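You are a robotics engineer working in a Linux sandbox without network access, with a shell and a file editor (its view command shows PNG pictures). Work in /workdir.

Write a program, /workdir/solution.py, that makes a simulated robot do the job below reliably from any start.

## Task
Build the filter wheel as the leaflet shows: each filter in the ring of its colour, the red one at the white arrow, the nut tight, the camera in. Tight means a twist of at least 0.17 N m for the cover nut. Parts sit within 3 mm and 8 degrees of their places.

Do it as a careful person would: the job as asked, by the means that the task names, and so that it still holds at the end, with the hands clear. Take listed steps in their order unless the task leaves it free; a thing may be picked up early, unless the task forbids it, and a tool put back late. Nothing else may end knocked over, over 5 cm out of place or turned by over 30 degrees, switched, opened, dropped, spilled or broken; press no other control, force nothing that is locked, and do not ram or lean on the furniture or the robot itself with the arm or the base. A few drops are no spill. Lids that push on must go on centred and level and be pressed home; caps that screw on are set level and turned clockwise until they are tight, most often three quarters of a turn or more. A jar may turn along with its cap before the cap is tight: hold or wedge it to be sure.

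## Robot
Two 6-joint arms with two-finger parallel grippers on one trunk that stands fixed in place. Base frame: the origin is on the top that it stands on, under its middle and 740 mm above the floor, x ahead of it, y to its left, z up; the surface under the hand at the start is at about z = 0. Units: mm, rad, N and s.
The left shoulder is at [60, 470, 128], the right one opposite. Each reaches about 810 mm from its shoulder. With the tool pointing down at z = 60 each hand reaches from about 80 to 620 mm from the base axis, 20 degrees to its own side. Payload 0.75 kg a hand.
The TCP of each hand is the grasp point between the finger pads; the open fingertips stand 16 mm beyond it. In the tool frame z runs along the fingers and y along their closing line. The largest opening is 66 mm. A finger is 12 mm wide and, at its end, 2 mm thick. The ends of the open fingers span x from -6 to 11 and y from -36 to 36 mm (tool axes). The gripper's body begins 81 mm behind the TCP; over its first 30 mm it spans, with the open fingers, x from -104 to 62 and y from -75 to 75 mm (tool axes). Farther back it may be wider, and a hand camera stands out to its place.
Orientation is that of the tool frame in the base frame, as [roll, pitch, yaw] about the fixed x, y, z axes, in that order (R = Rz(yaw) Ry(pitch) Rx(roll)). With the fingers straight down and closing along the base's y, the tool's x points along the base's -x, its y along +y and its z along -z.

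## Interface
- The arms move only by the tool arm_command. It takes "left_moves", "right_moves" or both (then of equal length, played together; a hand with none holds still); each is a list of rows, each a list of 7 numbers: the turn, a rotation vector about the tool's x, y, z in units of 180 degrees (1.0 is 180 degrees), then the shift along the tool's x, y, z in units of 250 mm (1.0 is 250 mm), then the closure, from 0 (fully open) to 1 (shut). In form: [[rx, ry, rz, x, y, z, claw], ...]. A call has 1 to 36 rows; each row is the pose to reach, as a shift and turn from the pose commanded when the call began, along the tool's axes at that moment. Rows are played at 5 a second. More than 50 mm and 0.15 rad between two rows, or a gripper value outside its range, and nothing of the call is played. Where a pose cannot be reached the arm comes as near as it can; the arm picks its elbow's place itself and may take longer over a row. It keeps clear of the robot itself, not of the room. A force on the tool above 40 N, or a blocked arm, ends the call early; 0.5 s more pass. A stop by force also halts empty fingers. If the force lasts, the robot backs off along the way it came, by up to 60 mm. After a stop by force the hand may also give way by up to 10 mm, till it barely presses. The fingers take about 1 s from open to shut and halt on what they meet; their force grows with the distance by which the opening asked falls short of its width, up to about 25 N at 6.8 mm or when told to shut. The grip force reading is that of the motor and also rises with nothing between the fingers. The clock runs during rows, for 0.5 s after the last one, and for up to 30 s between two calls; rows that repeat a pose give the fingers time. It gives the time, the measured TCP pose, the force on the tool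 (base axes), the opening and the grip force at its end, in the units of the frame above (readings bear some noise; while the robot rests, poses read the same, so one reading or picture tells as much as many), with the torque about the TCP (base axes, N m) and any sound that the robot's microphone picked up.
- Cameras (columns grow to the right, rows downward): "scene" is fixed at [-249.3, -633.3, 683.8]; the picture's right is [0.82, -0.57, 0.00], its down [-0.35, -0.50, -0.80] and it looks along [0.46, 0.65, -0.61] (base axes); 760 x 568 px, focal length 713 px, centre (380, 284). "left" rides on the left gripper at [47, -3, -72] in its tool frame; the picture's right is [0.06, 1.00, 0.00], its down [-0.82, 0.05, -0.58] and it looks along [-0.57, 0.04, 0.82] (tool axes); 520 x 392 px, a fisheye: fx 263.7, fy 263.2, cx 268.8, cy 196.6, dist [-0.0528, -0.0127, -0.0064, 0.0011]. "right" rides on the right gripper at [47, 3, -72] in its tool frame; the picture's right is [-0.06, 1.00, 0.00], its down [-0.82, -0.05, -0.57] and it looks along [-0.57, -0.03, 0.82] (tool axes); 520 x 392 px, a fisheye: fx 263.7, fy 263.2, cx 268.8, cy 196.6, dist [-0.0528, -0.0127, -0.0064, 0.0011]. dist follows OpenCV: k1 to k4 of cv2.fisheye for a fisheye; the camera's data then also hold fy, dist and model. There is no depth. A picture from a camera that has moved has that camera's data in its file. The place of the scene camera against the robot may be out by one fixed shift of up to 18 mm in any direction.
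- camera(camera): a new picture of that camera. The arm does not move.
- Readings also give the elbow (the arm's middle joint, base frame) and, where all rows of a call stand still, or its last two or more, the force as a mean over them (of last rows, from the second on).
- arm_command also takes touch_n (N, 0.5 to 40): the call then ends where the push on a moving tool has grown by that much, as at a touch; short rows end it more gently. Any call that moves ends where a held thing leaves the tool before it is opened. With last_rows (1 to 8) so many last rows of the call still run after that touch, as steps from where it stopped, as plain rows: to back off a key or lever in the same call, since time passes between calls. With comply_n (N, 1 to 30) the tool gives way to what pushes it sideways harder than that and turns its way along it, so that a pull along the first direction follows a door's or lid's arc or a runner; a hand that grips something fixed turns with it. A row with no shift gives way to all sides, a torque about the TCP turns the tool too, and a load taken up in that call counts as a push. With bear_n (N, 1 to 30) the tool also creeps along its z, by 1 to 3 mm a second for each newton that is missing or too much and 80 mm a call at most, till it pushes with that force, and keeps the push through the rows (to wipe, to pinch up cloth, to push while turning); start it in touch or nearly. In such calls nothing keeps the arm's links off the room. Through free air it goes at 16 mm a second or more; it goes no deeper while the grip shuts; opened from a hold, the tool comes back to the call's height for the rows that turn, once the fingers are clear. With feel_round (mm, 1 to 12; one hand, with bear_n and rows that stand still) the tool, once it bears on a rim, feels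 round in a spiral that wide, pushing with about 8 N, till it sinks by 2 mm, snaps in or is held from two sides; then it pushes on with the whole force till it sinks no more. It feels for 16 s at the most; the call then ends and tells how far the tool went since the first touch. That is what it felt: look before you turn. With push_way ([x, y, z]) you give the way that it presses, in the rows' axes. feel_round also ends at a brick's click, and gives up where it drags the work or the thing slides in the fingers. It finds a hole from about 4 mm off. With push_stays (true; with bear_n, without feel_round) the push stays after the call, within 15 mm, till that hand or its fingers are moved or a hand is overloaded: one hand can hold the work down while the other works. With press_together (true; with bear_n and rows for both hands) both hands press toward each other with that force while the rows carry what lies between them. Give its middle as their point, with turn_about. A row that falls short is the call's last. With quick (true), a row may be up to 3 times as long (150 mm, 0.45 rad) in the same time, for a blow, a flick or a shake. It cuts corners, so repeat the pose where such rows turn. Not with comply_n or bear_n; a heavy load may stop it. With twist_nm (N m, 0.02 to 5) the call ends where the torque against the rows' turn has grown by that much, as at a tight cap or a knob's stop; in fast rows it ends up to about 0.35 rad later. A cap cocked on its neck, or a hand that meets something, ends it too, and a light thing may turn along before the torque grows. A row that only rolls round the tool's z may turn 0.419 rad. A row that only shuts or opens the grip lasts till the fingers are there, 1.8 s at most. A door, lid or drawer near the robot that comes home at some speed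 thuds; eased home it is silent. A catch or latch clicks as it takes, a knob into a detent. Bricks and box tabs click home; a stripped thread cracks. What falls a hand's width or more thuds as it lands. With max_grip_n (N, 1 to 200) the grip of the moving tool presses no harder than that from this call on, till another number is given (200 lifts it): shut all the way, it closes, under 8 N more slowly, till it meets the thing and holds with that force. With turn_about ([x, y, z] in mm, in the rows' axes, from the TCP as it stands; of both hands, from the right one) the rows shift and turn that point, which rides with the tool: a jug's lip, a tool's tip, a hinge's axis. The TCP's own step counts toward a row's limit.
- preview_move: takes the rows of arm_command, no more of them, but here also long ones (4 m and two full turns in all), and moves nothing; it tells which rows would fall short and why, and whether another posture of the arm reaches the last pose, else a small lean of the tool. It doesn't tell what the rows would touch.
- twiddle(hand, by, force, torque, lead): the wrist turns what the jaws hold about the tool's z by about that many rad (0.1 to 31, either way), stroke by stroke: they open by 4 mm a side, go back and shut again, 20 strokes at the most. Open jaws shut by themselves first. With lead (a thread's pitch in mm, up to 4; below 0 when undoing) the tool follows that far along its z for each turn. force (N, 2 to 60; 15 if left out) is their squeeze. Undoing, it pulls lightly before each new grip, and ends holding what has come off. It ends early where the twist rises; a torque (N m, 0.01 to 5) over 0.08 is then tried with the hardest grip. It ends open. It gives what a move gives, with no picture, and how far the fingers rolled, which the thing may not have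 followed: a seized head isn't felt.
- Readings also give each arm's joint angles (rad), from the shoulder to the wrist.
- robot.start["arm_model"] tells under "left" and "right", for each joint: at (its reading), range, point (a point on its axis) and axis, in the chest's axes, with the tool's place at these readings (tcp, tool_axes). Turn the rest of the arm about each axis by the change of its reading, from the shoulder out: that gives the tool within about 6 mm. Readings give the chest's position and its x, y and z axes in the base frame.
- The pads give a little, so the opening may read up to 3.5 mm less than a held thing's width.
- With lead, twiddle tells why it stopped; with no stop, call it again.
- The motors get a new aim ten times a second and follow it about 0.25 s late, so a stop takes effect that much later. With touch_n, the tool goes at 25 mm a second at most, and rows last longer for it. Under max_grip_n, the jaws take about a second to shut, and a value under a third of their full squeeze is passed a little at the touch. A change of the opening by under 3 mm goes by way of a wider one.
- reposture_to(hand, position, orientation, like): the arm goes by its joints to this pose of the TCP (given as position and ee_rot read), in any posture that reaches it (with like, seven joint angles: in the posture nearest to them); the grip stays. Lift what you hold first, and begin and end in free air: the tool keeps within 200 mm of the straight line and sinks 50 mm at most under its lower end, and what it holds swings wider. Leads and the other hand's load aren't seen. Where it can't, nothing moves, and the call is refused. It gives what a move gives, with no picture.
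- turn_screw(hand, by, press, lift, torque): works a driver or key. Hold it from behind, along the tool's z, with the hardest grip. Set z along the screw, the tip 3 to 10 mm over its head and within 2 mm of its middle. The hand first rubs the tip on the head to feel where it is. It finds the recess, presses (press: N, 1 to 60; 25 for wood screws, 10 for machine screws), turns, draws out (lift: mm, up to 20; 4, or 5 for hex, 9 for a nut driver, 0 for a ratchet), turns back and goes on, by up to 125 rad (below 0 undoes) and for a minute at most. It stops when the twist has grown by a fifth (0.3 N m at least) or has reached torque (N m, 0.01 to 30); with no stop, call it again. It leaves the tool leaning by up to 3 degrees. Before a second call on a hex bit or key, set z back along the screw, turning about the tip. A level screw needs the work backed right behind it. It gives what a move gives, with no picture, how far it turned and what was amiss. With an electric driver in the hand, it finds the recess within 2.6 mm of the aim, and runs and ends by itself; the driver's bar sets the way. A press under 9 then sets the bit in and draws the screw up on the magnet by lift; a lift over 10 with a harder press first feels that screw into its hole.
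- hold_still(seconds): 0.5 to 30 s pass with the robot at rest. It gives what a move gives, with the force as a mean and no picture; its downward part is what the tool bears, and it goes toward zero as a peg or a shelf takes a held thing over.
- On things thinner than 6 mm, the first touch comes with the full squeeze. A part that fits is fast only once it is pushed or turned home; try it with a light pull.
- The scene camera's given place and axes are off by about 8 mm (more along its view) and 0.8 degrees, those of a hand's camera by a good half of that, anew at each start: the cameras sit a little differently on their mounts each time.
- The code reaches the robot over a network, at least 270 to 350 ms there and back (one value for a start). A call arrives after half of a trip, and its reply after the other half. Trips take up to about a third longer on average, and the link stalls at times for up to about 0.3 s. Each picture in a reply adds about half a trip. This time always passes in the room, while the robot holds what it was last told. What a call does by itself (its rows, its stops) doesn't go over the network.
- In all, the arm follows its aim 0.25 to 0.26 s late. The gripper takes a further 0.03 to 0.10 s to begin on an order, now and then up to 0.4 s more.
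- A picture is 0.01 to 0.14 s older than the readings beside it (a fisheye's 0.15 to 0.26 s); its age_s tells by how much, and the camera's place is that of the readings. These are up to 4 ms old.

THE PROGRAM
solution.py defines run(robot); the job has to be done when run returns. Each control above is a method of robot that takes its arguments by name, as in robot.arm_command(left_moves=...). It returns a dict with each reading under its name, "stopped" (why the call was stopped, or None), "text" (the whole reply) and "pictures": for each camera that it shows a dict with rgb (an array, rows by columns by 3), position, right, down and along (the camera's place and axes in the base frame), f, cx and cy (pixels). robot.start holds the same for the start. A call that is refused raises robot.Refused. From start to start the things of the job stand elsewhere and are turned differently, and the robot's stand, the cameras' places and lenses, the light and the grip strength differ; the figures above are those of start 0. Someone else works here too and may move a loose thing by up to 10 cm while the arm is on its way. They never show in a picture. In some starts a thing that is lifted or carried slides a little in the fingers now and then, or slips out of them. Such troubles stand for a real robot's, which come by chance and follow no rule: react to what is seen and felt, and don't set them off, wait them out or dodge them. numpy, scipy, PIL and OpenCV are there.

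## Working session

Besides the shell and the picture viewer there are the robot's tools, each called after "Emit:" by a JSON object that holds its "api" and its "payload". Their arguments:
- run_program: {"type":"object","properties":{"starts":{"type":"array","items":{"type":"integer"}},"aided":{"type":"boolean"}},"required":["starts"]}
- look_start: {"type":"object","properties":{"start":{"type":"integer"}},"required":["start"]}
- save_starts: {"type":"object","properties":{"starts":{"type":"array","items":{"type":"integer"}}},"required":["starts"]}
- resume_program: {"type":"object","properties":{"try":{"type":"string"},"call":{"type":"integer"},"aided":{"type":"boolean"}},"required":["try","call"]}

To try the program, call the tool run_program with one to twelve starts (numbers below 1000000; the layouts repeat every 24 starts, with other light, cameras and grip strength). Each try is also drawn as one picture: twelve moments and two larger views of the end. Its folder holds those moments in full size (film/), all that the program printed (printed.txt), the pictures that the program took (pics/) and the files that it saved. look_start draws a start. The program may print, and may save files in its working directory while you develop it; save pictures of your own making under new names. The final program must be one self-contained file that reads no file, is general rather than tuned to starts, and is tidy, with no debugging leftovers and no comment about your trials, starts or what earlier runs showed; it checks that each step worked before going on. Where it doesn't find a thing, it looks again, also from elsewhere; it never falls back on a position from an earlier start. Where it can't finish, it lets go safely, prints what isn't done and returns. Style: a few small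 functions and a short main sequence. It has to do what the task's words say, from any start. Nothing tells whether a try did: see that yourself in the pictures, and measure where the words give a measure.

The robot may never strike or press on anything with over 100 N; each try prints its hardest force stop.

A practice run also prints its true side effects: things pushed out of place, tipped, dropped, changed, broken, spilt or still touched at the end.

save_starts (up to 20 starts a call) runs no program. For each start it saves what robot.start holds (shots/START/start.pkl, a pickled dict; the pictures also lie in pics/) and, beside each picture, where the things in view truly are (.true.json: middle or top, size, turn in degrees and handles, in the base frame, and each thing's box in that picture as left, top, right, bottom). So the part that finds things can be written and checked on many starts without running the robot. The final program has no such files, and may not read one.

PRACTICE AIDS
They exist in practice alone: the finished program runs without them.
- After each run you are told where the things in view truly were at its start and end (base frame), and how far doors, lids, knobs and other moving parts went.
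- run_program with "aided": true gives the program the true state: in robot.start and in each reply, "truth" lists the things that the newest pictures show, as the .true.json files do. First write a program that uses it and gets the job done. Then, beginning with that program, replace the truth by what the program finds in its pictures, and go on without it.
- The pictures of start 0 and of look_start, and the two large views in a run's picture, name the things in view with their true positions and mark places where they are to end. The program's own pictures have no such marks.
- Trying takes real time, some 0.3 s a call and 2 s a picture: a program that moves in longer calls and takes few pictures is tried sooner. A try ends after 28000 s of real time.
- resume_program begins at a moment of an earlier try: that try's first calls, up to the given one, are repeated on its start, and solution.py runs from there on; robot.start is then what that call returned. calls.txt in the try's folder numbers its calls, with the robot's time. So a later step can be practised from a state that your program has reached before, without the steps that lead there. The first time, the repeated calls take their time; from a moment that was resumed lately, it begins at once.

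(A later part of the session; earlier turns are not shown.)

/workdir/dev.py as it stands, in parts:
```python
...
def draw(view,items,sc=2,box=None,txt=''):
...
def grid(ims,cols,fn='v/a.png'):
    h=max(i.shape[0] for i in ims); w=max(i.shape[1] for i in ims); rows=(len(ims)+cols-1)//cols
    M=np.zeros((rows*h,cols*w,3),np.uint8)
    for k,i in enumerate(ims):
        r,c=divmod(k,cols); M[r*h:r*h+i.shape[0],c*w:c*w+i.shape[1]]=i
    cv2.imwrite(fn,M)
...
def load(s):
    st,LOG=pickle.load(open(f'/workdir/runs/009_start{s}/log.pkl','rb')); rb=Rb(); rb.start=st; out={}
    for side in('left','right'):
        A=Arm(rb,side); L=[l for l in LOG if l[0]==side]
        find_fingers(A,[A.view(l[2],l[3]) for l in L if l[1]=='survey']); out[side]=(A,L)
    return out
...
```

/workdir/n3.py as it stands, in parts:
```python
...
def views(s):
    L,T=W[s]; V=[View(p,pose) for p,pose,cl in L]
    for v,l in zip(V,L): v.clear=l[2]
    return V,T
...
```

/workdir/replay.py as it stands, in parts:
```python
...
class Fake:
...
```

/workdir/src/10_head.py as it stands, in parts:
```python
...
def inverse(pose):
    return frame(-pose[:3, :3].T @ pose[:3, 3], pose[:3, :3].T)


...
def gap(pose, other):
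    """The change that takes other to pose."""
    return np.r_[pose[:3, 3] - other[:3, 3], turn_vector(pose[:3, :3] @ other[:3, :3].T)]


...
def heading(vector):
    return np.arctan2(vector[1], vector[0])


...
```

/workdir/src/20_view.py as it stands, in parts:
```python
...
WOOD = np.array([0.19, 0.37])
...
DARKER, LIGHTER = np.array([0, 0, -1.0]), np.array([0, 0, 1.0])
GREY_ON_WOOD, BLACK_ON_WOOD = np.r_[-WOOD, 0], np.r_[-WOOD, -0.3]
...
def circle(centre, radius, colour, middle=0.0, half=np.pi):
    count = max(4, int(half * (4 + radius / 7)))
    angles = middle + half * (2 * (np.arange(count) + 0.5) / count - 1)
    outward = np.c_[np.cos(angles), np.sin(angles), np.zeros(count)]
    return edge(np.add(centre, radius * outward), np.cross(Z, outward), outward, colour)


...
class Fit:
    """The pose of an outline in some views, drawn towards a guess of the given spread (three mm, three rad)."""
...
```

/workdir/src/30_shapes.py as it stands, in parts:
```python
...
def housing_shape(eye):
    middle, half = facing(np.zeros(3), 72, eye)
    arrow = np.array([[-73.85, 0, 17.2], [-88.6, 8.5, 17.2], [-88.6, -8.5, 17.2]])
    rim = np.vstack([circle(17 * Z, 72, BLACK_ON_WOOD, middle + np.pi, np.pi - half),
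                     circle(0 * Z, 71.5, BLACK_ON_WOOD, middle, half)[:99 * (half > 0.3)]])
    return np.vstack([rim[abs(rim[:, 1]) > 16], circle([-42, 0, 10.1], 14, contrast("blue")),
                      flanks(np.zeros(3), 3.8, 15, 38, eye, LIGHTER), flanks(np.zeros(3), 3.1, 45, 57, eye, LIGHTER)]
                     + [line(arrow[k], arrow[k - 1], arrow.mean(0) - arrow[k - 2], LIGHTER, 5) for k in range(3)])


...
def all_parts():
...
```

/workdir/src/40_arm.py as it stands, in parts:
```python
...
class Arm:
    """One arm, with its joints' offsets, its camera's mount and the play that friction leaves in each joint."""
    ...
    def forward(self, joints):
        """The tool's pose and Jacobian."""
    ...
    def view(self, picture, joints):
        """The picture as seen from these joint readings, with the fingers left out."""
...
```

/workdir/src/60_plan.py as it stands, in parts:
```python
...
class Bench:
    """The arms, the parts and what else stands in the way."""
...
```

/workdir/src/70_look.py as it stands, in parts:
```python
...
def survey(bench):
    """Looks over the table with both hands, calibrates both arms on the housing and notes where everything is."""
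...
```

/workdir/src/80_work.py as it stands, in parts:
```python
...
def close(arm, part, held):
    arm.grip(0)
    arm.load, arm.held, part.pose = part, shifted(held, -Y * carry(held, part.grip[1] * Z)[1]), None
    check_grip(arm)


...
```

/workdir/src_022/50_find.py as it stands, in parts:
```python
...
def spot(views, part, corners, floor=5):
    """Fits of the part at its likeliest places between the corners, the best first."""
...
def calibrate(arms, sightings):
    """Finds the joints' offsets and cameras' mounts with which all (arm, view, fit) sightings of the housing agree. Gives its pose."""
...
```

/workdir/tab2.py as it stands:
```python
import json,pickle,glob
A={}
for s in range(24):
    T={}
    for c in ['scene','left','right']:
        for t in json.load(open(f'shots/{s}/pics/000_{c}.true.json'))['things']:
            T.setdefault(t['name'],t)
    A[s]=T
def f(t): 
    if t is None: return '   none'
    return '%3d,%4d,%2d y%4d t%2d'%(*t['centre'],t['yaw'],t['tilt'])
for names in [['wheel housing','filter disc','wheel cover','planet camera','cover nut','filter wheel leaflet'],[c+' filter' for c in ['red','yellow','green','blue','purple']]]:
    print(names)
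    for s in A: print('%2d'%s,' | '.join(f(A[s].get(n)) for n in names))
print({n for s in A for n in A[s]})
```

```bash
cd /workdir && cat c1.py c2.py c6.py; python3 tab2.py
```

```text
# top-down mosaics and clutter maps
from replay import *
import dev
def job(d):
    dev.LOG=lambda *a:None; dev.ERR=lambda *a:''; Arm.move=fake_move; keep={}
    mc=Bench.map_clutter
    Bench.map_clutter=lambda self,views: (keep.update(v=views),mc(self,views))
    f=Fake(d); f.Refused=KeyError; b=Bench(f); survey(b); Bench.map_clutter=mc
    for a in b.arms: a.robot=None
    for p in b.parts.values(): p.outline=None
    pickle.dump((b,[(v.picture,v.pose,v.clear) for v in keep['v']]),open('v/bench%s.pkl'%d.split('start')[1],'wb'))
if __name__=='__main__':
    from multiprocessing import Pool
    Pool(2).map(job,sys.argv[1:])
from dev import *
import dev, sys
sys.modules['__main__'].__dict__.update({k:getattr(dev,k) for k in ('Bench','Arm','Part','View')})
def loadb(s):
    b,V=pickle.load(open(f'v/bench{s}.pkl','rb')); vs=[]
    for pic,pose,clear in V:
        v=View(pic,pose); v.clear=clear; vs.append(v)
    P=all_parts()
    for n,p in b.parts.items(): P[n].pose,P[n].leads,P[n].placed=p.pose,p.leads,p.placed
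    b.parts=P; b.housing=P['housing']
    return b,vs
if __name__=='__main__':
  ims=[]
  for s in sys.argv[1:]:
    b,vs=loadb(s); b.map_clutter(vs)
    G=grid_of(np.array([[150,-760],[760,420]]),2,0)
    w=sum(v.from_above(v.clear,G) for v in vs)
    rgb=np.dstack([sum(v.from_above(v.rgb[...,k]*v.clear,G) for v in vs)/(w+1e-3) for k in (2,1,0)])
    cells=np.clip((G[...,:2]-b.ground[0,0,:2])/4+.5,0,np.subtract(b.heights.shape,1)).astype(int)
    H=b.heights[cells[...,0],cells[...,1]]
    t=fuse(vs,'not wood',G)[0]
    a=np.uint8(rgb); cs,_=cv2.findContours(np.uint8(H>0),cv2.RETR_LIST,cv2.CHAIN_APPROX_NONE); a=np.ascontiguousarray(a); cv2.drawContours(a,cs,-1,(255,0,255),1)
    m=np.uint8(np.dstack([t*255,255*(t>0.7),H*0.9]))
    ims+=[a[::-1,::-1],m[::-1,::-1]]
  grid(ims,2)
from c2 import *
def T(s): return truth(int(s))
for s in sys.argv[1:]:
    b,vs=loadb(s); b.whim=0; b.arms[0].wall=b.board[1,3]+WALL; b.map_clutter(vs)
    for n in ORDER:
        p=b.parts[n]
        if n in ('nut','camera'):
            arm=b.arms[1]; place=b.free_place(arm); t0=time.time()
            c,g=b.plan_grip(arm,p,b.seat(p),[0] if n=='nut' else [0,.15,.3,.45]); print(s,n,p.middle(),np.degrees(tilt(p.pose)),'seat',round(c,1),time.time()-t0)
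            if tilt(p.pose)>1:
                for lean in (0.48,.64,.8,.96,1.12):
                    c,g=b.plan_grip(arm,p,place,[lean]); print('   stand',lean,round(c,1),b.crowding(p.pose@g,p.grip[0]+12))
                br=heading(place[:3,3]-arm.pivots[1]); keep=p.pose
                for lean in (1.25,1.57,1.9,2.2,2.4):
                    lay=frame(place[:3,3]+p.radius*Z,turn(Z*(br+np.pi/2))@turn(Y*np.pi/2))@frame(-p.core*Z)
                    c,g=b.plan_grip(arm,p,lay,[lean]); print('   lay',lean,round(c,1),b.crowding(p.pose@g,p.grip[0]+12), (p.pose@g)[:3,2])
                o=[]
                for h in np.arange(8)*np.pi/4:
                    p.pose=frame(place[:3,3]+p.radius*Z,turn(Z*(br+h))@turn(Y*np.pi/2))@frame(-p.core*Z)
                    o.append(round(b.plan_grip(arm,p,place,[.64,.8,.96])[0],1))
                print('   headings',place[:3,3],o)
        p.pose=b.seat(p)
['wheel housing', 'filter disc', 'wheel cover', 'planet camera', 'cover nut', 'filter wheel leaflet']
 0 265, -40,39 y -90 t 0 | 285, 128,20 y -40 t 0 |  77,-185,16 y-175 t 0 | 321,-373,39 y  65 t 0 | 209,-367,17 y-139 t 0 | 504, -57,133 y -95 t 0
 1 264,  60,39 y -90 t 0 | 309, 227,20 y-109 t 0 | 225,-123,25 y -77 t 0 | 359,-259,39 y 106 t 0 | 189,-295,17 y -43 t 0 | 506,  68,133 y -89 t 0
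 2 265, -40,39 y -90 t 0 | 285, 128,20 y -40 t 0 | 269,-218,25 y -90 t 0 | 323,-377,39 y  89 t 0 | 186,-368,17 y 167 t 0 | 501, -90,133 y -90 t 0
 3 265, -40,39 y -90 t 0 | 285, 128,20 y -40 t 0 | 147,-231,23 y-120 t 5 | 317,-385,39 y  52 t 0 | 191,-388,17 y  88 t 0 | 492, -49,133 y -89 t 0
 4 264, -40,39 y -90 t 0 | 285, 127,20 y -40 t 0 | 269,-218,25 y -90 t 0 | 486,-368,30 y -22 t 0 | 226,-371,17 y -76 t 0 | 497, -90,133 y -89 t 0
 5 264,  60,39 y -90 t 0 | 285, 227,20 y -40 t 0 | 234,-123,25 y  85 t 0 | 275,-357,21 y  13 t79 | 115,-316, 8 y 138 t 0 | 509, 115,133 y -91 t 0
 6 264,  10,39 y -90 t 0 | 285, 178,20 y -40 t 0 | 148,-216,23 y -51 t 5 | 302,-341,39 y -14 t 0 | 224,-382, 8 y 112 t 0 | 506,   8,133 y -93 t 0
 7 265, -40,39 y -90 t 0 | 285, 127,20 y -40 t 0 | 123,-235,21 y   8 t 5 | 416,-423,19 y  43 t90 | 205,-414,13 y   1 t90 | 504, -33,133 y -95 t 0
 8 264,  60,39 y -90 t 0 | 285, 227,20 y -40 t 0 | 163,-213,25 y  83 t 0 | 424,-237,30 y 158 t 0 | 151,-329, 8 y  84 t 0 | 502,  49,133 y -88 t 0
 9 264,  10,39 y -90 t 0 | 217, 188,20 y   5 t 0 | 269,-168,25 y -90 t 0 | 293,-380,30 y 168 t 0 | 227,-333,17 y-148 t 0 | 509,  19,133 y -89 t 0
10 264,  10,39 y -90 t 0 | 285, 178,20 y -40 t 0 | 269,-168,25 y -90 t 0 | 317,-317,39 y 158 t 0 | 187,-326,17 y 139 t 0 | 507, -37,133 y -89 t 0
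11 264,  60,39 y -90 t 0 | 285, 228,20 y -40 t 0 | 164,-136,25 y 104 t 0 | 428,-285,30 y 148 t 0 | 113,-337, 8 y 115 t 0 | 501,   8,133 y -92 t 0
12 264,  10,39 y -90 t 0 | 285, 178,20 y -40 t 0 | 192,-164,25 y-178 t 0 | 293,-331,39 y-115 t 0 | 219,-364,12 y   3 t90 | 494,  12,133 y -89 t 0
13 264,  60,39 y -90 t 0 | 285, 227,20 y -40 t 0 | 221,-131,25 y  -7 t 0 | 321,-276,39 y   5 t 0 | 233,-247,17 y   0 t 0 | 503,  51,133 y -94 t 0
14 265, -40,39 y -90 t 0 | 285, 128,20 y -40 t 0 | 148,-271,23 y  60 t 7 | 328,-359,39 y -91 t 0 | 223,-412, 8 y 135 t 0 | 499,-124,133 y -88 t 0
15 265, -40,39 y -90 t 0 | 285, 128,20 y -40 t 0 | 269,-218,25 y -90 t 0 | 418,-281,19 y  93 t90 | 225,-348,17 y 164 t 0 | 488, -36,133 y -90 t 0
16 264, -40,39 y -90 t 0 | 285, 127,20 y -40 t 0 | 229,-223,25 y -77 t 0 | 303,-456,21 y 168 t82 | 231,-368,17 y  15 t 0 | 506, -96,133 y -90 t 0
17 265, -40,39 y -90 t 0 | 285, 128,20 y -40 t 0 | 188,-229,25 y-180 t 0 | 397,-279,30 y-180 t 0 | 210,-345,17 y -90 t 0 | 492, -22,133 y -90 t 0
18 264, -40,39 y -90 t 0 | 285, 127,20 y -40 t 0 | 129,-250,22 y 176 t 5 | 290,-394,39 y  -7 t 0 | 198,-399,17 y -60 t 0 | 503, -46,133 y -89 t 0
19 265, -40,39 y -90 t 0 | 285, 128,20 y -40 t 0 | 269,-218,25 y -90 t 0 | 395,-352,30 y 162 t 0 | 213,-375,17 y -62 t 0 | 488, -62,133 y -90 t 0
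20    none | 285, 227,20 y -40 t 0 | 269,-118,25 y -90 t 0 | 262,-349,20 y-171 t83 | 182,-268,17 y -87 t 0 |    none
21 264,  10,39 y -90 t 0 | 285, 177,20 y -40 t 0 | 269,-168,25 y -90 t 0 | 309,-393,19 y-177 t87 | 194,-339,17 y 143 t 0 | 508, -10,133 y -91 t 0
22 265, -40,39 y -90 t 0 | 285, 128,20 y -40 t 0 | 269,-218,25 y -90 t 0 | 334,-337,39 y  20 t 0 | 203,-375,17 y 145 t 0 | 496, -58,133 y -90 t 0
23 264, -40,39 y -90 t 0 | 285, 127,20 y -40 t 0 |  99,-202,20 y  87 t 4 | 331,-327,39 y-138 t 0 | 183,-329,17 y-153 t 0 | 501,-161,133 y -88 t 0
['red filter', 'yellow filter', 'green filter', 'blue filter', 'purple filter']
 0 123, 262, 6 y 177 t 0 | 119, 167, 6 y  88 t 0 | 360, 268,15 y-133 t 0 | 253, 238,15 y -90 t 0 | 247, 302,15 y-180 t 0
 1 217, 505, 6 y 161 t 0 |  89, 208, 6 y -97 t 0 | 313, 391,15 y-120 t 0 | 253, 338,15 y -90 t 0 | 258, 425,13 y-172 t39
 2 188, 295,15 y  35 t 0 | 193, 195,15 y -90 t 0 | 320, 240,15 y -90 t 0 | 253, 238,15 y -90 t 0 | 292, 391, 6 y-156 t 0
 3 188, 318,15 y  12 t 0 | 112,  49, 6 y-123 t 0 | 320, 240,15 y -90 t 0 | 253, 238,15 y -90 t 0 | 292, 393, 6 y  46 t 0
 4 186, 275,15 y-169 t 0 | 193, 195,15 y -90 t 0 | 438, 284, 6 y-111 t 0 | 253, 238,15 y -90 t 0 | 176, 366, 6 y  32 t 0
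 5 184, 425,13 y-147 t39 | 154, 251,11 y -90 t23 | 331, 359,15 y -93 t 0 | 253, 338,15 y -90 t 0 | 329, 431,11 y  85 t24
 6 181, 368,15 y 127 t 0 | 111, 280, 6 y -53 t 0 | 320, 290,15 y -90 t 0 | 253, 288,15 y -90 t 0 | 189, 438, 6 y  59 t 0
 7 140, 365, 6 y  89 t 0 |  91, 165, 6 y -31 t 0 | 370, 249,13 y -20 t36 | 256, 257,15 y -73 t 0 | 314, 369, 6 y 162 t 0
 8 250, 461, 6 y-179 t 0 | 193, 295,15 y -90 t 0 | 302, 351,15 y 101 t 0 | 253, 338,15 y -90 t 0 | 434, 399, 6 y -46 t 0
 9 158, 320,12 y -35 t31 |  93, 150, 6 y   7 t 0 | 320, 290,15 y -90 t 0 | 253, 288,15 y -90 t 0 | 278, 466, 6 y  53 t 0
10 208, 411, 6 y  38 t 0 |  94, 211, 6 y-134 t 0 | 320, 290,15 y -90 t 0 | 253, 288,15 y -90 t 0 | 432, 355, 6 y -15 t 0
11 214, 410,15 y 178 t 0 | 193, 295,15 y -90 t 0 | 442, 348, 6 y  42 t 0 | 253, 338,15 y -90 t 0 | 247, 522, 6 y  47 t 0
12 190, 377,12 y -54 t32 | 193, 245,15 y -90 t 0 | 487, 281, 6 y -52 t 0 | 253, 288,15 y -90 t 0 | 307, 349,15 y  83 t 0
13 198, 427,12 y-140 t31 |  11, 288, 6 y 178 t 0 | 320, 340,15 y -90 t 0 | 253, 338,15 y -90 t 0 | 308, 408,15 y  56 t 0
14 192, 303,15 y 160 t 0 |  99, 168, 6 y  26 t 0 | 315, 274,15 y-168 t 0 | 253, 274,15 y 106 t 0 | 155, 366, 6 y-123 t 0
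15 269, 400, 6 y -73 t 0 | 193, 195,15 y -90 t 0 | 308, 271,15 y -21 t 0 | 253, 238,15 y -90 t 0 | 440, 223, 6 y-171 t 0
16 218, 307,15 y-121 t 0 | 193, 195,15 y -90 t 0 | 475, 198, 6 y -42 t 0 | 264, 252,15 y -69 t 0 | 465, 273, 6 y  75 t 0
17 222, 312,15 y 135 t 0 | 154, 212,11 y-141 t24 | 419, 258, 6 y -32 t 0 | 253, 238,15 y -90 t 0 | 319, 309,15 y  54 t 0
18 203, 285,15 y -90 t 0 | 193, 195,15 y -90 t 0 | 410, 290, 6 y -64 t 0 | 253, 238,15 y -90 t 0 | 260, 333,11 y 114 t21
19 116, 235, 6 y 153 t 0 |  71, 145, 6 y -96 t 0 | 320, 240,15 y -90 t 0 | 253, 238,15 y -90 t 0 | 217, 296,15 y 159 t 0
20 262, 511, 6 y -60 t 0 |  57, 273, 6 y-136 t 0 | 320, 340,15 y -90 t 0 | 253, 338,15 y -90 t 0 | 263, 395,15 y  54 t 0
21 219, 379,12 y  35 t27 | 156, 252,11 y  69 t26 | 320, 290,15 y -90 t 0 | 253, 288,15 y -90 t 0 | 420, 440, 6 y  41 t 0
22 188, 308,15 y-135 t 0 |  96,  23, 6 y   8 t 0 | 320, 240,15 y -90 t 0 | 253, 238,15 y -90 t 0 | 249, 367, 6 y -63 t 0
23 167, 325,13 y  10 t37 | 107, 171, 6 y 117 t 0 | 320, 240,15 y -90 t 0 | 253, 238,15 y -90 t 0 | 239, 325,13 y 130 t37
{'green plug', 'purple filter', 'filter wheel leaflet', 'filter disc', 'wheel cover', 'planet camera', 'blue filter', 'red filter', 'green filter', 'filter wheel board', 'yellow plug', 'yellow lead', 'red plug', 'red lead', 'cover nut', 'yellow filter', 'wheel housing'}
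```

```bash
cd /workdir && export OMP_NUM_THREADS=1 && cat > d1.py <<'E'
from replay import *
import dev
d=sys.argv[1]
dev.LOG=lambda *a:print(*a); dev.ERR=lambda *a:''; Arm.move=fake_move; keep=[]
cal=dev.calibrate
def c(arms,s):
    h=cal(arms,s); keep.append((s,h,[(a.offsets.copy(),a.mount.copy()) for a in arms])); return h
dev.calibrate=c
Bench.map_clutter=lambda self,views: None; sp=dev.spot
dev.spot=lambda v,p,c,*a: sp(v,p,c,*a) if p.name=='housing' else []
f=Fake(d); f.Refused=KeyError; b=Bench(f); survey(b)
for s,h,am in keep:
    print('housing',h[:3,3],np.degrees(heading(h[:3,0])))
    for a,(o,m) in zip(b.arms,am): print(a.side,np.degrees(o),gap(m,a.told_mount)*[1,1,1,57,57,57])
    for a,v,fit in s:
        o,m=am[b.arms.index(a)]
        print('  ',a.side,'%.2f'%fit.score,gap(a.forward(v.joints+o)[0]@m@inverse(v.pose)@fit.pose,h)*[1,1,1,57,57,57])
grid([draw(v,[(housing_shape,fit.pose)],sc=1,txt='%.2f'%fit.score) for a,v,fit in keep[-1][0][:6]],3)
E
python3 d1.py runs/024_start15
```

```text
sightings 0.74 0.59 0.83 0.86 0.55 0.84 0.69 0.87 0.89 0.88 0.91 0.78 0.86 0.91
lead disc
lead purple
lead blue
lead green
lead yellow
lead red
lead cover
lead nut
lead camera
housing [261.95 -40.16   9.63] -0.036064248998186395
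left [-0.06 -0.73  1.16 -2.54  1.56 -1.88] [-1.73 -2.06  0.63 -0.72  0.05  0.03]
right [ 1.43  0.13 -0.43 -3.21  0.59 -3.53] [ 4.06 -1.25  3.09 -0.14 -0.    0.04]
   left 0.72 [ 0.42 -0.39  1.14  3.44  1.39 -1.5 ]
   left 0.83 [-0.33  0.18  0.89 -1.03 -0.59 -0.93]
   left 0.63 [ 0.04  0.21 -0.3   2.69  2.35 -1.43]
   left 0.68 [-0.33  0.05  1.38  2.22  1.71 -2.37]
   right 0.87 [-0.04  0.01 -0.34 -0.13  0.08  0.  ]
   right 0.89 [-0.   -0.11  0.08  0.03  0.44  0.31]
   right 0.88 [ 0.12 -0.29 -0.26  0.46 -0.17  0.07]
   right 0.91 [-0.18  0.02  0.05 -0.15  0.19  0.19]
   right 0.87 [ 0.15  0.61 -0.17  0.34 -0.16 -0.01]
   right 0.91 [ 0.04  0.14  0.07  0.03 -0.02  0.01]
housing [262.22 -39.71   8.53] -0.5785488280469209
left [-0.25  0.12  0.05 -2.3   2.55 -2.13] [-0.86 -2.2   0.76 -0.64 -0.09  0.05]
right [ 1.43  0.46 -0.66 -3.26  0.64 -3.  ] [ 4.4  -1.05  3.   -0.12 -0.06  0.01]
   left 0.74 [-0.4   0.1   0.18  4.15  2.07 -1.19]
   left 0.59 [ 0.77 -3.12 -3.75 -1.99  0.89 -0.22]
   left 0.83 [ 0.15  0.22 -0.25 -0.28 -0.39 -0.11]
   left 0.86 [ 0.07  0.13  0.45 -0.49 -0.17 -0.39]
   left 0.84 [-0.22  0.03  1.42 -0.28 -0.56 -0.38]
   left 0.69 [-0.34  0.3  -0.03  2.67  1.81 -1.39]
   right 0.87 [ 0.03 -0.09  0.05 -0.3   0.3   0.24]
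   right 0.89 [ 0.02 -0.08  0.16 -0.05  0.69  0.47]
   right 0.88 [ 0.17  0.05 -0.34  0.5  -0.17  0.12]
   right 0.91 [-0.24 -0.08 -0.21 -0.15  0.18  0.25]
   right 0.78 [-0.12 -0.23  0.28  0.01 -0.07 -0.12]
   right 0.86 [ 0.16  0.59 -0.05  0.43 -0.02  0.17]
   right 0.91 [-0.    0.13 -0.05  0.05  0.08  0.12]
```

View /workdir/v/a.png

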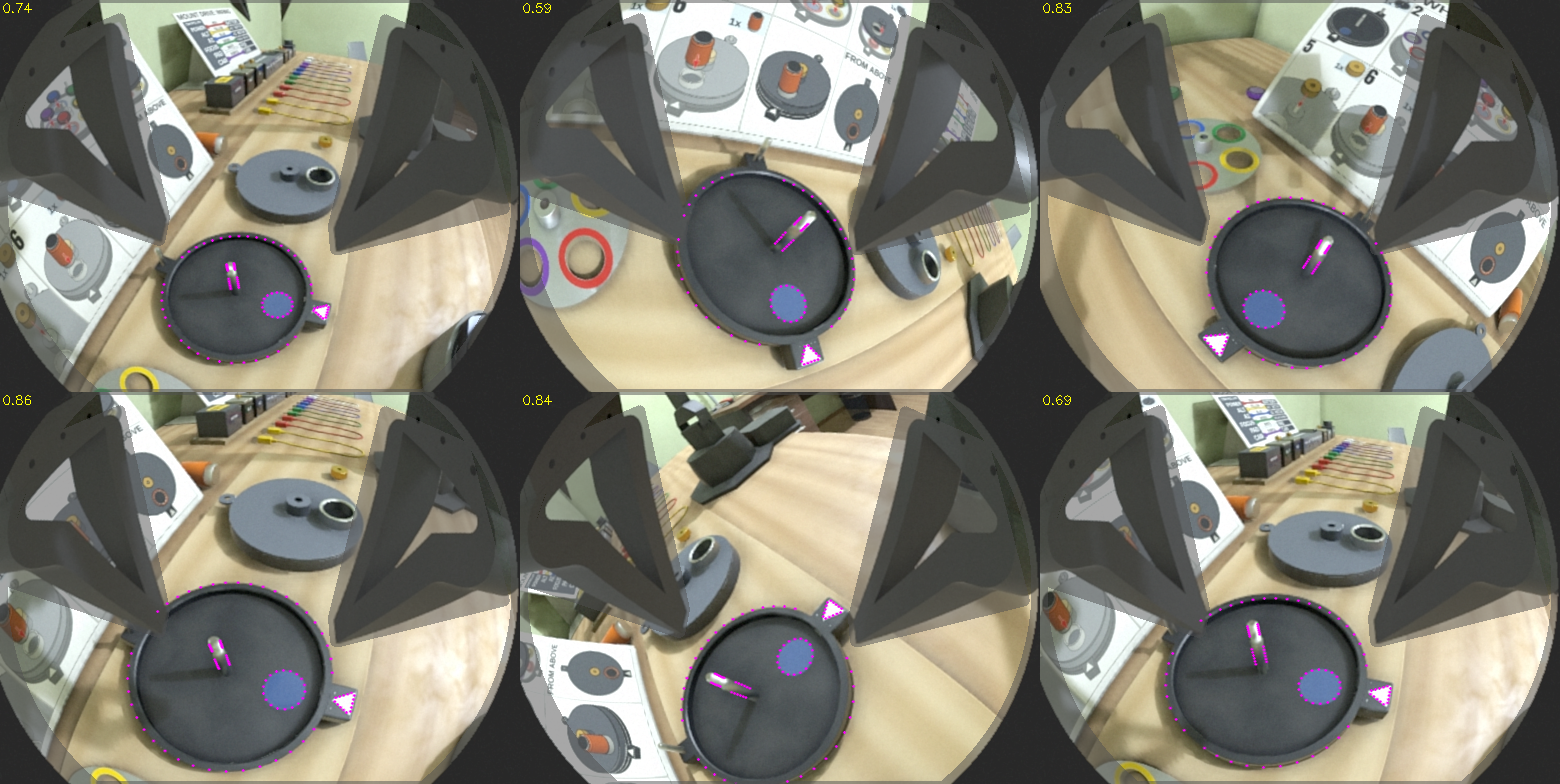

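```bash
cd /workdir && export OMP_NUM_THREADS=1 && cat >> d1.py <<'E'
S=keep[-1][0]
grid([draw(v,[(housing_shape,fit.pose)],sc=3,box=115,txt='%.2f'%fit.score) for a,v,fit in [S[0],S[1],S[3],S[5]]],2)
E
python3 d1.py runs/024_start15 >/dev/null; cat runs/024_start15/calls.txt | sed -n 20,42p | cut -c1-200
```

```text
20 35.3 s camera
21 45.7 s arm_command
22 47.1 s arm_command
23 47.5 s camera
24 50.8 s arm_command
25 51.2 s camera
26 54.5 s arm_command
27 54.8 s camera
28 59.9 s arm_command
29 60.2 s camera
30 65.5 s arm_command
31 66.0 s camera
32 69.3 s arm_command
33 69.6 s camera
34 72.9 s arm_command
35 73.2 s camera
36 78.0 s arm_command
37 81.9 s arm_command
38 83.3 s arm_command
39 83.8 s camera
40 85.9 s arm_command
41 86.2 s camera
42 88.4 s arm_command
```

View /workdir/v/a.png

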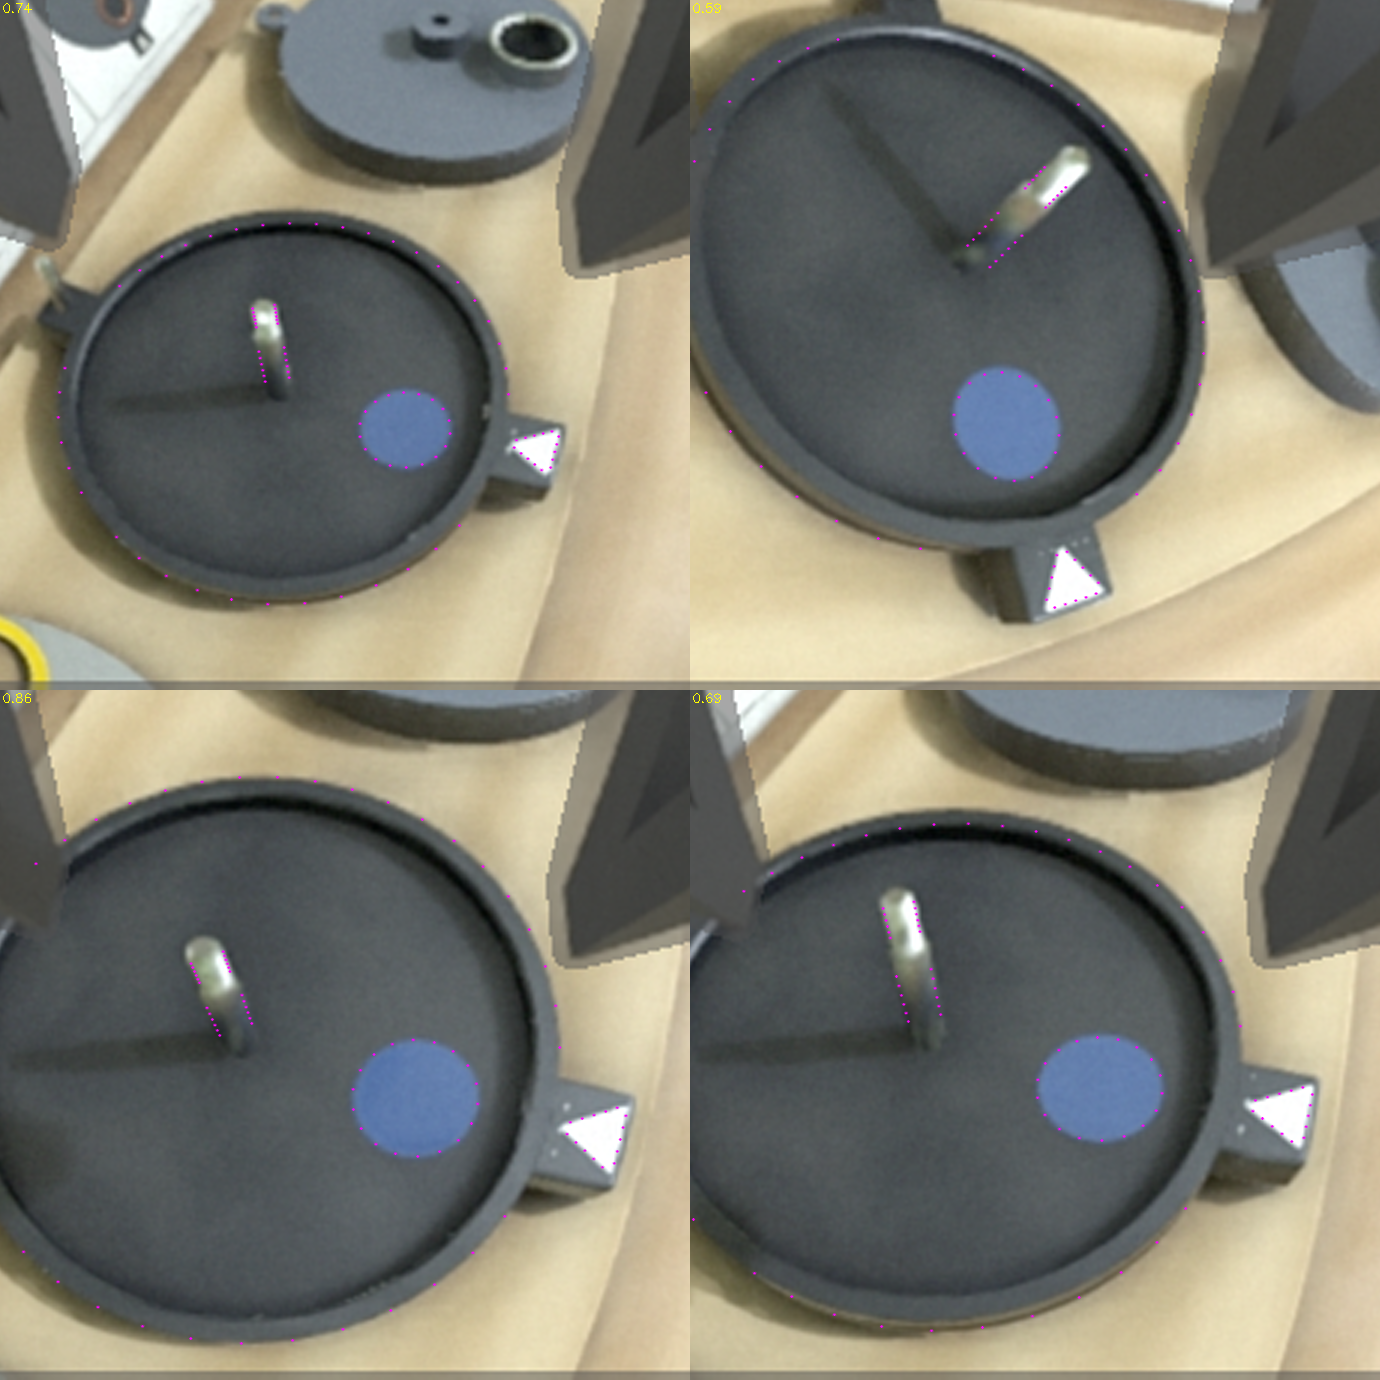

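```bash
cd /workdir && export OMP_NUM_THREADS=1 && ls runs | tr '\n' ' '; cat > d2.py <<'E'
from replay import *
import dev
class Done(Exception): pass
def job(a):
    d,w=a
    dev.BLACK_ON_WOOD=np.r_[-WOOD,w]
    L=[]
    dev.LOG=lambda *a:L.append(a); dev.ERR=lambda *a:''; Arm.move=fake_move; keep=[]
    def c(arms,s):
        h=cal(arms,s); keep.append((s,h,[(a.offsets.copy(),a.mount.copy()) for a in arms]))
        if len(keep)==2: raise Done
        return h
    dev.calibrate=c
    f=Fake(d); f.Refused=KeyError; b=Bench(f)
    try: survey(b)
    except Done: pass
    except Trouble as t: return d,w,str(t)
    s,h,am=keep[1]; R=[]
    for a,v,fit in s:
        o,m=am[b.arms.index(a)]; R.append(gap(a.forward(v.joints+o)[0]@m@inverse(v.pose)@fit.pose,h)*[1,1,1,57,57,57])
    R=np.array(R)
    return d[5:],w,len(keep[0][0]),' '.join(x[2:] for x in L[0][1:]),'rms %.2f %.2f max %.1f'%(np.sqrt((R[:,:3]**2).sum(1).mean()),np.sqrt((R[:,3:]**2).sum(1).mean()),np.linalg.norm(R[:,3:],axis=1).max())
cal=dev.calibrate
if __name__=='__main__':
    from multiprocessing import Pool
    ds=['runs/'+x for x in '024_start15 024_start12 024_start5 024_start7 022_start1 022_start2 022_start3 021_start16 020_start13 016_start8'.split()]
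    for r in Pool(2).map(job,[(d,float(w)) for d in ds for w in sys.argv[1:]]): print(*r)
E
time python3 d2.py -0.3 -0.12 0
```

```text
002_start1 004_start15 005_start15 006_start10 006_start19 006_start2 007_start10 007_start19 007_start2 008_start5 008_start7 009_start25 009_start27 009_start28 009_start29 009_start31 009_start36 009_start37 009_start39 009_start40 009_start44 009_start46 009_start47 010_start10 010_start2 010_start8 011_start10 011_start13 011_start2 011_start22 012_start20 013_start20 013_start21 014_start20 014_start21 015_start20 015_start21 016_start10 016_start13 016_start2 016_start8 017_start2 018_start2 019_start13 020_start13 021_start15 021_start16 021_start7 022_start1 022_start2 022_start3 023_start15 024_start12 024_start15 024_start5 024_start7 025_start1 026_start1 027_start1 multiprocessing.pool.RemoteTraceback: 
"""
Traceback (most recent call last):
  File "/workdir/d2.py", line 15, in job
    try: survey(b)
         ~~~~~~^^^
  File "/workdir/src/70_look.py", line 34, in survey
    views = sweep(arm)
  File "/workdir/src/70_look.py", line 18, in sweep
    return look_from(arm, [lookout(arm, *stop) for stop in SWEEP])
  File "/workdir/src/70_look.py", line 13, in look_from
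    views.append(arm.look())
                 ~~~~~~~~^^
  File "/workdir/src/40_arm.py", line 161, in look
    picture = self.robot.camera(camera=self.side)["pictures"][self.side]
              ~~~~~~~~~~~~~~~~~^^^^^^^^^^^^^^^^^^
  File "/workdir/replay.py", line 13, in camera
    def camera(self,camera): return {'pictures':{camera:self.q[camera].pop(0)}}
                                                        ~~~~~~~~~~~~~~~~~~^^^
IndexError: pop from empty list
"""

The above exception was the direct cause of the following exception:

Traceback (most recent call last):
  File "/workdir/d2.py", line 27, in <module>
    for r in Pool(2).map(job,[(d,float(w)) for d in ds for w in sys.argv[1:]]): print(*r)
             ~~~~~~~~~~~^^^^^^^^^^^^^^^^^^^^^^^^^^^^^^^^^^^^^^^^^^^^^^^^^^^^^^
IndexError: pop from empty list

real	5m20.161s
user	9m21.322s
sys	0m4.699s
```

```bash
cd /workdir && export OMP_NUM_THREADS=1 && for d in runs/01[0-9]* runs/02*; do echo -n "$(basename $d):$(ls $d/pics/*.png 2>/dev/null | wc -l):$(ls $d/start.pkl 2>/dev/null | wc -l) "; done; cat > d2.py <<'E'
from replay import *
import dev
class Done(Exception): pass
def job(d):
    dev.LOG=lambda *a:None; dev.ERR=lambda *a:''; Arm.move=fake_move; close=[]
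    def sp(views,p,c,*a):
        if c is not dev.MIDDLE: close.append((views[0],c))
        return spot0(views,p,c,*a)
    def c(arms,s): raise Done
    dev.spot=sp; dev.calibrate=c
    f=Fake(d); f.Refused=KeyError; b=Bench(f)
    try: survey(b)
    except Done: pass
    except Exception as e: return None
    for a in b.arms: a.robot=None; a.reply=None
    return b.arms,[(v.picture,v.joints,c) for v,c in close]
spot0=dev.spot
if __name__=='__main__':
    from multiprocessing import Pool
    ds=sys.argv[1:]
    out={d:r for d,r in zip(ds,Pool(2).map(job,['runs/'+d for d in ds],1)) if r}
    pickle.dump(out,open('v/close.pkl','wb')); print(list(out))
E
time python3 d2.py 024_start15 024_start12 024_start5 024_start7 022_start1 022_start2 022_start3 021_start16 019_start13 016_start8 016_start10 
```

```text
010_start10:67:0 010_start2:63:0 010_start8:83:0 011_start10:77:0 011_start13:66:0 011_start2:44:0 011_start22:77:0 012_start20:3:0 013_start20:3:0 013_start21:3:0 014_start20:3:0 014_start21:3:0 015_start20:3:0 015_start21:3:0 016_start10:474:0 016_start13:143:0 016_start2:474:0 016_start8:206:0 017_start2:3:0 018_start2:1:0 019_start13:17:0 020_start13:18:0 021_start15:43:1 021_start16:44:1 021_start7:50:1 022_start1:131:1 022_start2:123:1 022_start3:133:1 023_start15:3:0 024_start12:195:1 024_start15:157:1 024_start5:121:1 024_start7:138:1 025_start1:3:0 026_start1:3:0 027_start1:3:0 ['024_start15', '024_start12', '024_start5', '024_start7', '022_start1', '022_start2', '022_start3', '021_start16', '016_start8', '016_start10']
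real	1m45.679s
user	2m56.897s
sys	0m2.649s
```

```bash
cd /workdir && export OMP_NUM_THREADS=1 && cat > d3.py <<'E'
from dev import *
import dev, copy
D=pickle.load(open('v/close.pkl','rb'))
def job(a):
    d,w=a; dev.BLACK_ON_WOOD=np.r_[-WOOD,w]
    arms,C=copy.deepcopy(D[d]); H=all_parts()['housing']
    close=[(arms[k//7],arms[k//7].view(p,j),c) for k,(p,j,c) in enumerate(C)]
    s1=[(a,v,f) for a,v,c in close for f in spot([v],H,c)[:1] if f.score>0.62]
    try: h=calibrate(arms,s1)
    except Trouble: return d,w,'fail'
    close=[(a,a.view(v.picture,v.joints)) for a,v,c in close]
    s0=[(a,v,Fit([v],H.shape,h,H.spread)) for a,v in close]; s=[x for x in s0 if x[2].score>0.55]
    h=calibrate(arms,s)
    R=np.array([gap(a.forward(v.joints+a.offsets)[0]@a.mount@inverse(v.pose)@fit.pose,h)*[1,1,1,57,57,57] for a,v,fit in s])
    return '%-12s %5.2f %2d'%(d,w,len(s1)),' '.join(('%.2f'%x[2].score)[2:] for x in s0),'rms %.2f %.2f max %.1f'%(np.sqrt((R[:,:3]**2).sum(1).mean()),np.sqrt((R[:,3:]**2).sum(1).mean()),np.linalg.norm(R[:,3:],axis=1).max())
if __name__=='__main__':
    from multiprocessing import Pool
    for r in Pool(2).map(job,[(d,float(w)) for d in D for w in sys.argv[1:]],1): print(*r)
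E
time python3 d3.py -0.3 -0.12 0
```

```text
024_start15  -0.30 10 74 59 83 86 55 84 69 87 89 88 91 78 86 91 rms 1.47 1.82 max 4.8
024_start15  -0.12 13 87 85 82 85 56 83 82 87 89 87 91 78 84 91 rms 0.37 0.39 max 0.6
024_start15   0.00 13 85 79 81 85 56 79 81 86 82 87 91 78 80 87 rms 0.41 0.43 max 0.7
024_start12  -0.30 12 83 86 80 83 48 87 83 91 87 87 90 81 89 87 rms 0.50 0.36 max 0.6
024_start12  -0.12 13 84 84 81 82 50 85 79 91 87 87 90 82 88 85 rms 0.41 0.34 max 0.6
024_start12   0.00 13 82 77 80 82 50 74 75 90 79 87 90 82 80 80 rms 0.44 0.52 max 1.1
024_start5   -0.30 13 84 84 81 82 49 87 83 88 92 88 91 79 85 89 rms 0.34 0.40 max 0.6
024_start5   -0.12 13 84 83 81 81 49 83 81 87 91 88 91 78 85 88 rms 0.34 0.40 max 0.6
024_start5    0.00 13 81 80 80 81 49 79 79 86 85 88 91 78 79 83 rms 0.39 0.74 max 1.9
024_start7   -0.30 13 83 81 80 82 49 83 85 94 91 87 86 81 91 88 rms 0.34 0.33 max 0.5
024_start7   -0.12 13 83 79 81 82 50 82 85 94 91 87 86 81 91 87 rms 0.32 0.34 max 0.5
024_start7    0.00 13 82 77 81 82 49 72 83 92 85 86 86 81 84 84 rms 0.46 1.03 max 3.2
022_start1   -0.30 11 82 80 83 81 50 85 86 90 93 85 93 81 86 92 rms 0.31 0.29 max 0.4
022_start1   -0.12 13 81 76 83 81 51 80 86 91 92 85 92 81 86 91 rms 0.42 0.91 max 3.1
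022_start1    0.00 13 82 76 83 81 50 78 85 89 86 85 93 81 79 87 rms 0.45 1.10 max 3.1
022_start2   -0.30 13 90 85 82 84 51 86 81 94 89 87 86 81 86 88 rms 0.29 0.31 max 0.5
022_start2   -0.12 13 88 83 82 84 53 83 75 93 87 87 86 81 85 87 rms 0.30 0.36 max 0.6
022_start2    0.00 13 86 81 82 83 53 80 76 91 82 86 86 82 80 84 rms 0.33 0.51 max 0.8
022_start3   -0.30 11 77 72 83 72 41 67 74 86 86 87 89 77 87 88 rms 0.42 0.51 max 1.3
022_start3   -0.12 13 76 72 83 73 48 70 74 86 85 87 89 78 85 87 rms 0.42 0.47 max 1.2
022_start3    0.00 13 77 72 83 73 47 68 74 87 80 87 88 78 78 88 rms 0.39 0.42 max 0.9
021_start16  -0.30 13 83 78 82 81 43 77 81 84 89 86 89 80 83 81 rms 0.28 0.29 max 0.5
021_start16  -0.12 13 83 76 82 82 45 73 81 84 89 86 90 80 83 79 rms 0.28 0.33 max 0.5
021_start16   0.00 13 83 76 82 82 46 72 81 83 81 86 89 80 75 77 rms 0.26 0.32 max 0.6
016_start8   -0.30 12 84 78 74 80 49 82 81 91 89 88 89 78 84 88 rms 0.30 0.42 max 1.2
016_start8   -0.12 13 85 76 74 80 51 77 82 91 88 88 89 78 83 88 rms 0.28 0.43 max 1.2
016_start8    0.00 13 84 77 73 79 53 69 82 90 80 88 89 78 76 86 rms 0.40 0.51 max 1.2
016_start10  -0.30 12 85 78 87 83 43 81 84 90 92 87 86 85 90 92 rms 0.33 0.43 max 0.7
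016_start10  -0.12 12 85 74 87 83 47 76 82 90 92 86 86 85 88 91 rms 0.41 0.79 max 2.5
016_start10   0.00 13 84 78 86 84 46 72 81 88 85 85 86 85 80 85 rms 0.51 1.31 max 3.4
real	3m5.022s
user	5m46.664s
sys	0m3.447s
```

```bash
cd /workdir && export OMP_NUM_THREADS=1 && python3 - <<'E'
import re
p='src/30_shapes.py'; s=open(p).read()
s=s.replace("rim = np.vstack([circle(17 * Z, 72, BLACK_ON_WOOD, middle + np.pi, np.pi - half),","rim = np.vstack([circle(17 * Z, 72, GREY_ON_WOOD + 0.08 * DARKER, middle + np.pi, np.pi - half),")
open(p,'w').write(s)
E
cat > d4.py <<'E'
from dev import *
D=pickle.load(open('v/close.pkl','rb')); H=all_parts()['housing']; ims=[]
for d in ['024_start15','022_start1']:
    arms,C=D[d]
    for k in (4,11,1):
        p,j,c=C[k]; v=arms[k//7].view(p,j); f=spot([v],H,c)[0]; ims.append(draw(v,[(H.shape,f.pose)],sc=1,txt='%d %.2f'%(k,f.score)))
grid(ims,3)
E
python3 d4.py; python3 d3.py -0.3
```

```text
024_start15  -0.30 13 85 86 83 85 56 85 83 87 89 88 91 78 86 92 rms 0.35 0.39 max 0.6
024_start12  -0.30 13 83 86 80 83 49 87 83 91 87 87 90 82 89 87 rms 0.51 0.36 max 0.6
024_start5   -0.30 13 84 84 81 81 49 87 83 88 92 88 91 79 85 90 rms 0.34 0.40 max 0.6
024_start7   -0.30 13 83 81 80 82 50 83 85 94 91 87 85 81 91 88 rms 0.34 0.35 max 0.5
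022_start1   -0.30 13 83 80 83 81 51 85 86 91 93 85 91 81 87 92 rms 0.29 0.29 max 0.5
022_start2   -0.30 13 90 85 82 84 52 86 81 94 89 87 86 81 86 88 rms 0.29 0.31 max 0.5
022_start3   -0.30 13 77 73 83 73 44 68 74 86 86 87 89 78 86 88 rms 0.42 0.53 max 1.5
021_start16  -0.30 13 83 78 82 82 44 77 80 84 90 86 90 80 84 81 rms 0.28 0.29 max 0.5
016_start8   -0.30 12 84 79 74 80 54 82 81 91 88 88 89 78 85 88 rms 0.29 0.43 max 1.2
016_start10  -0.30 13 85 78 87 83 45 81 83 90 92 87 86 85 90 92 rms 0.32 0.41 max 0.7
```

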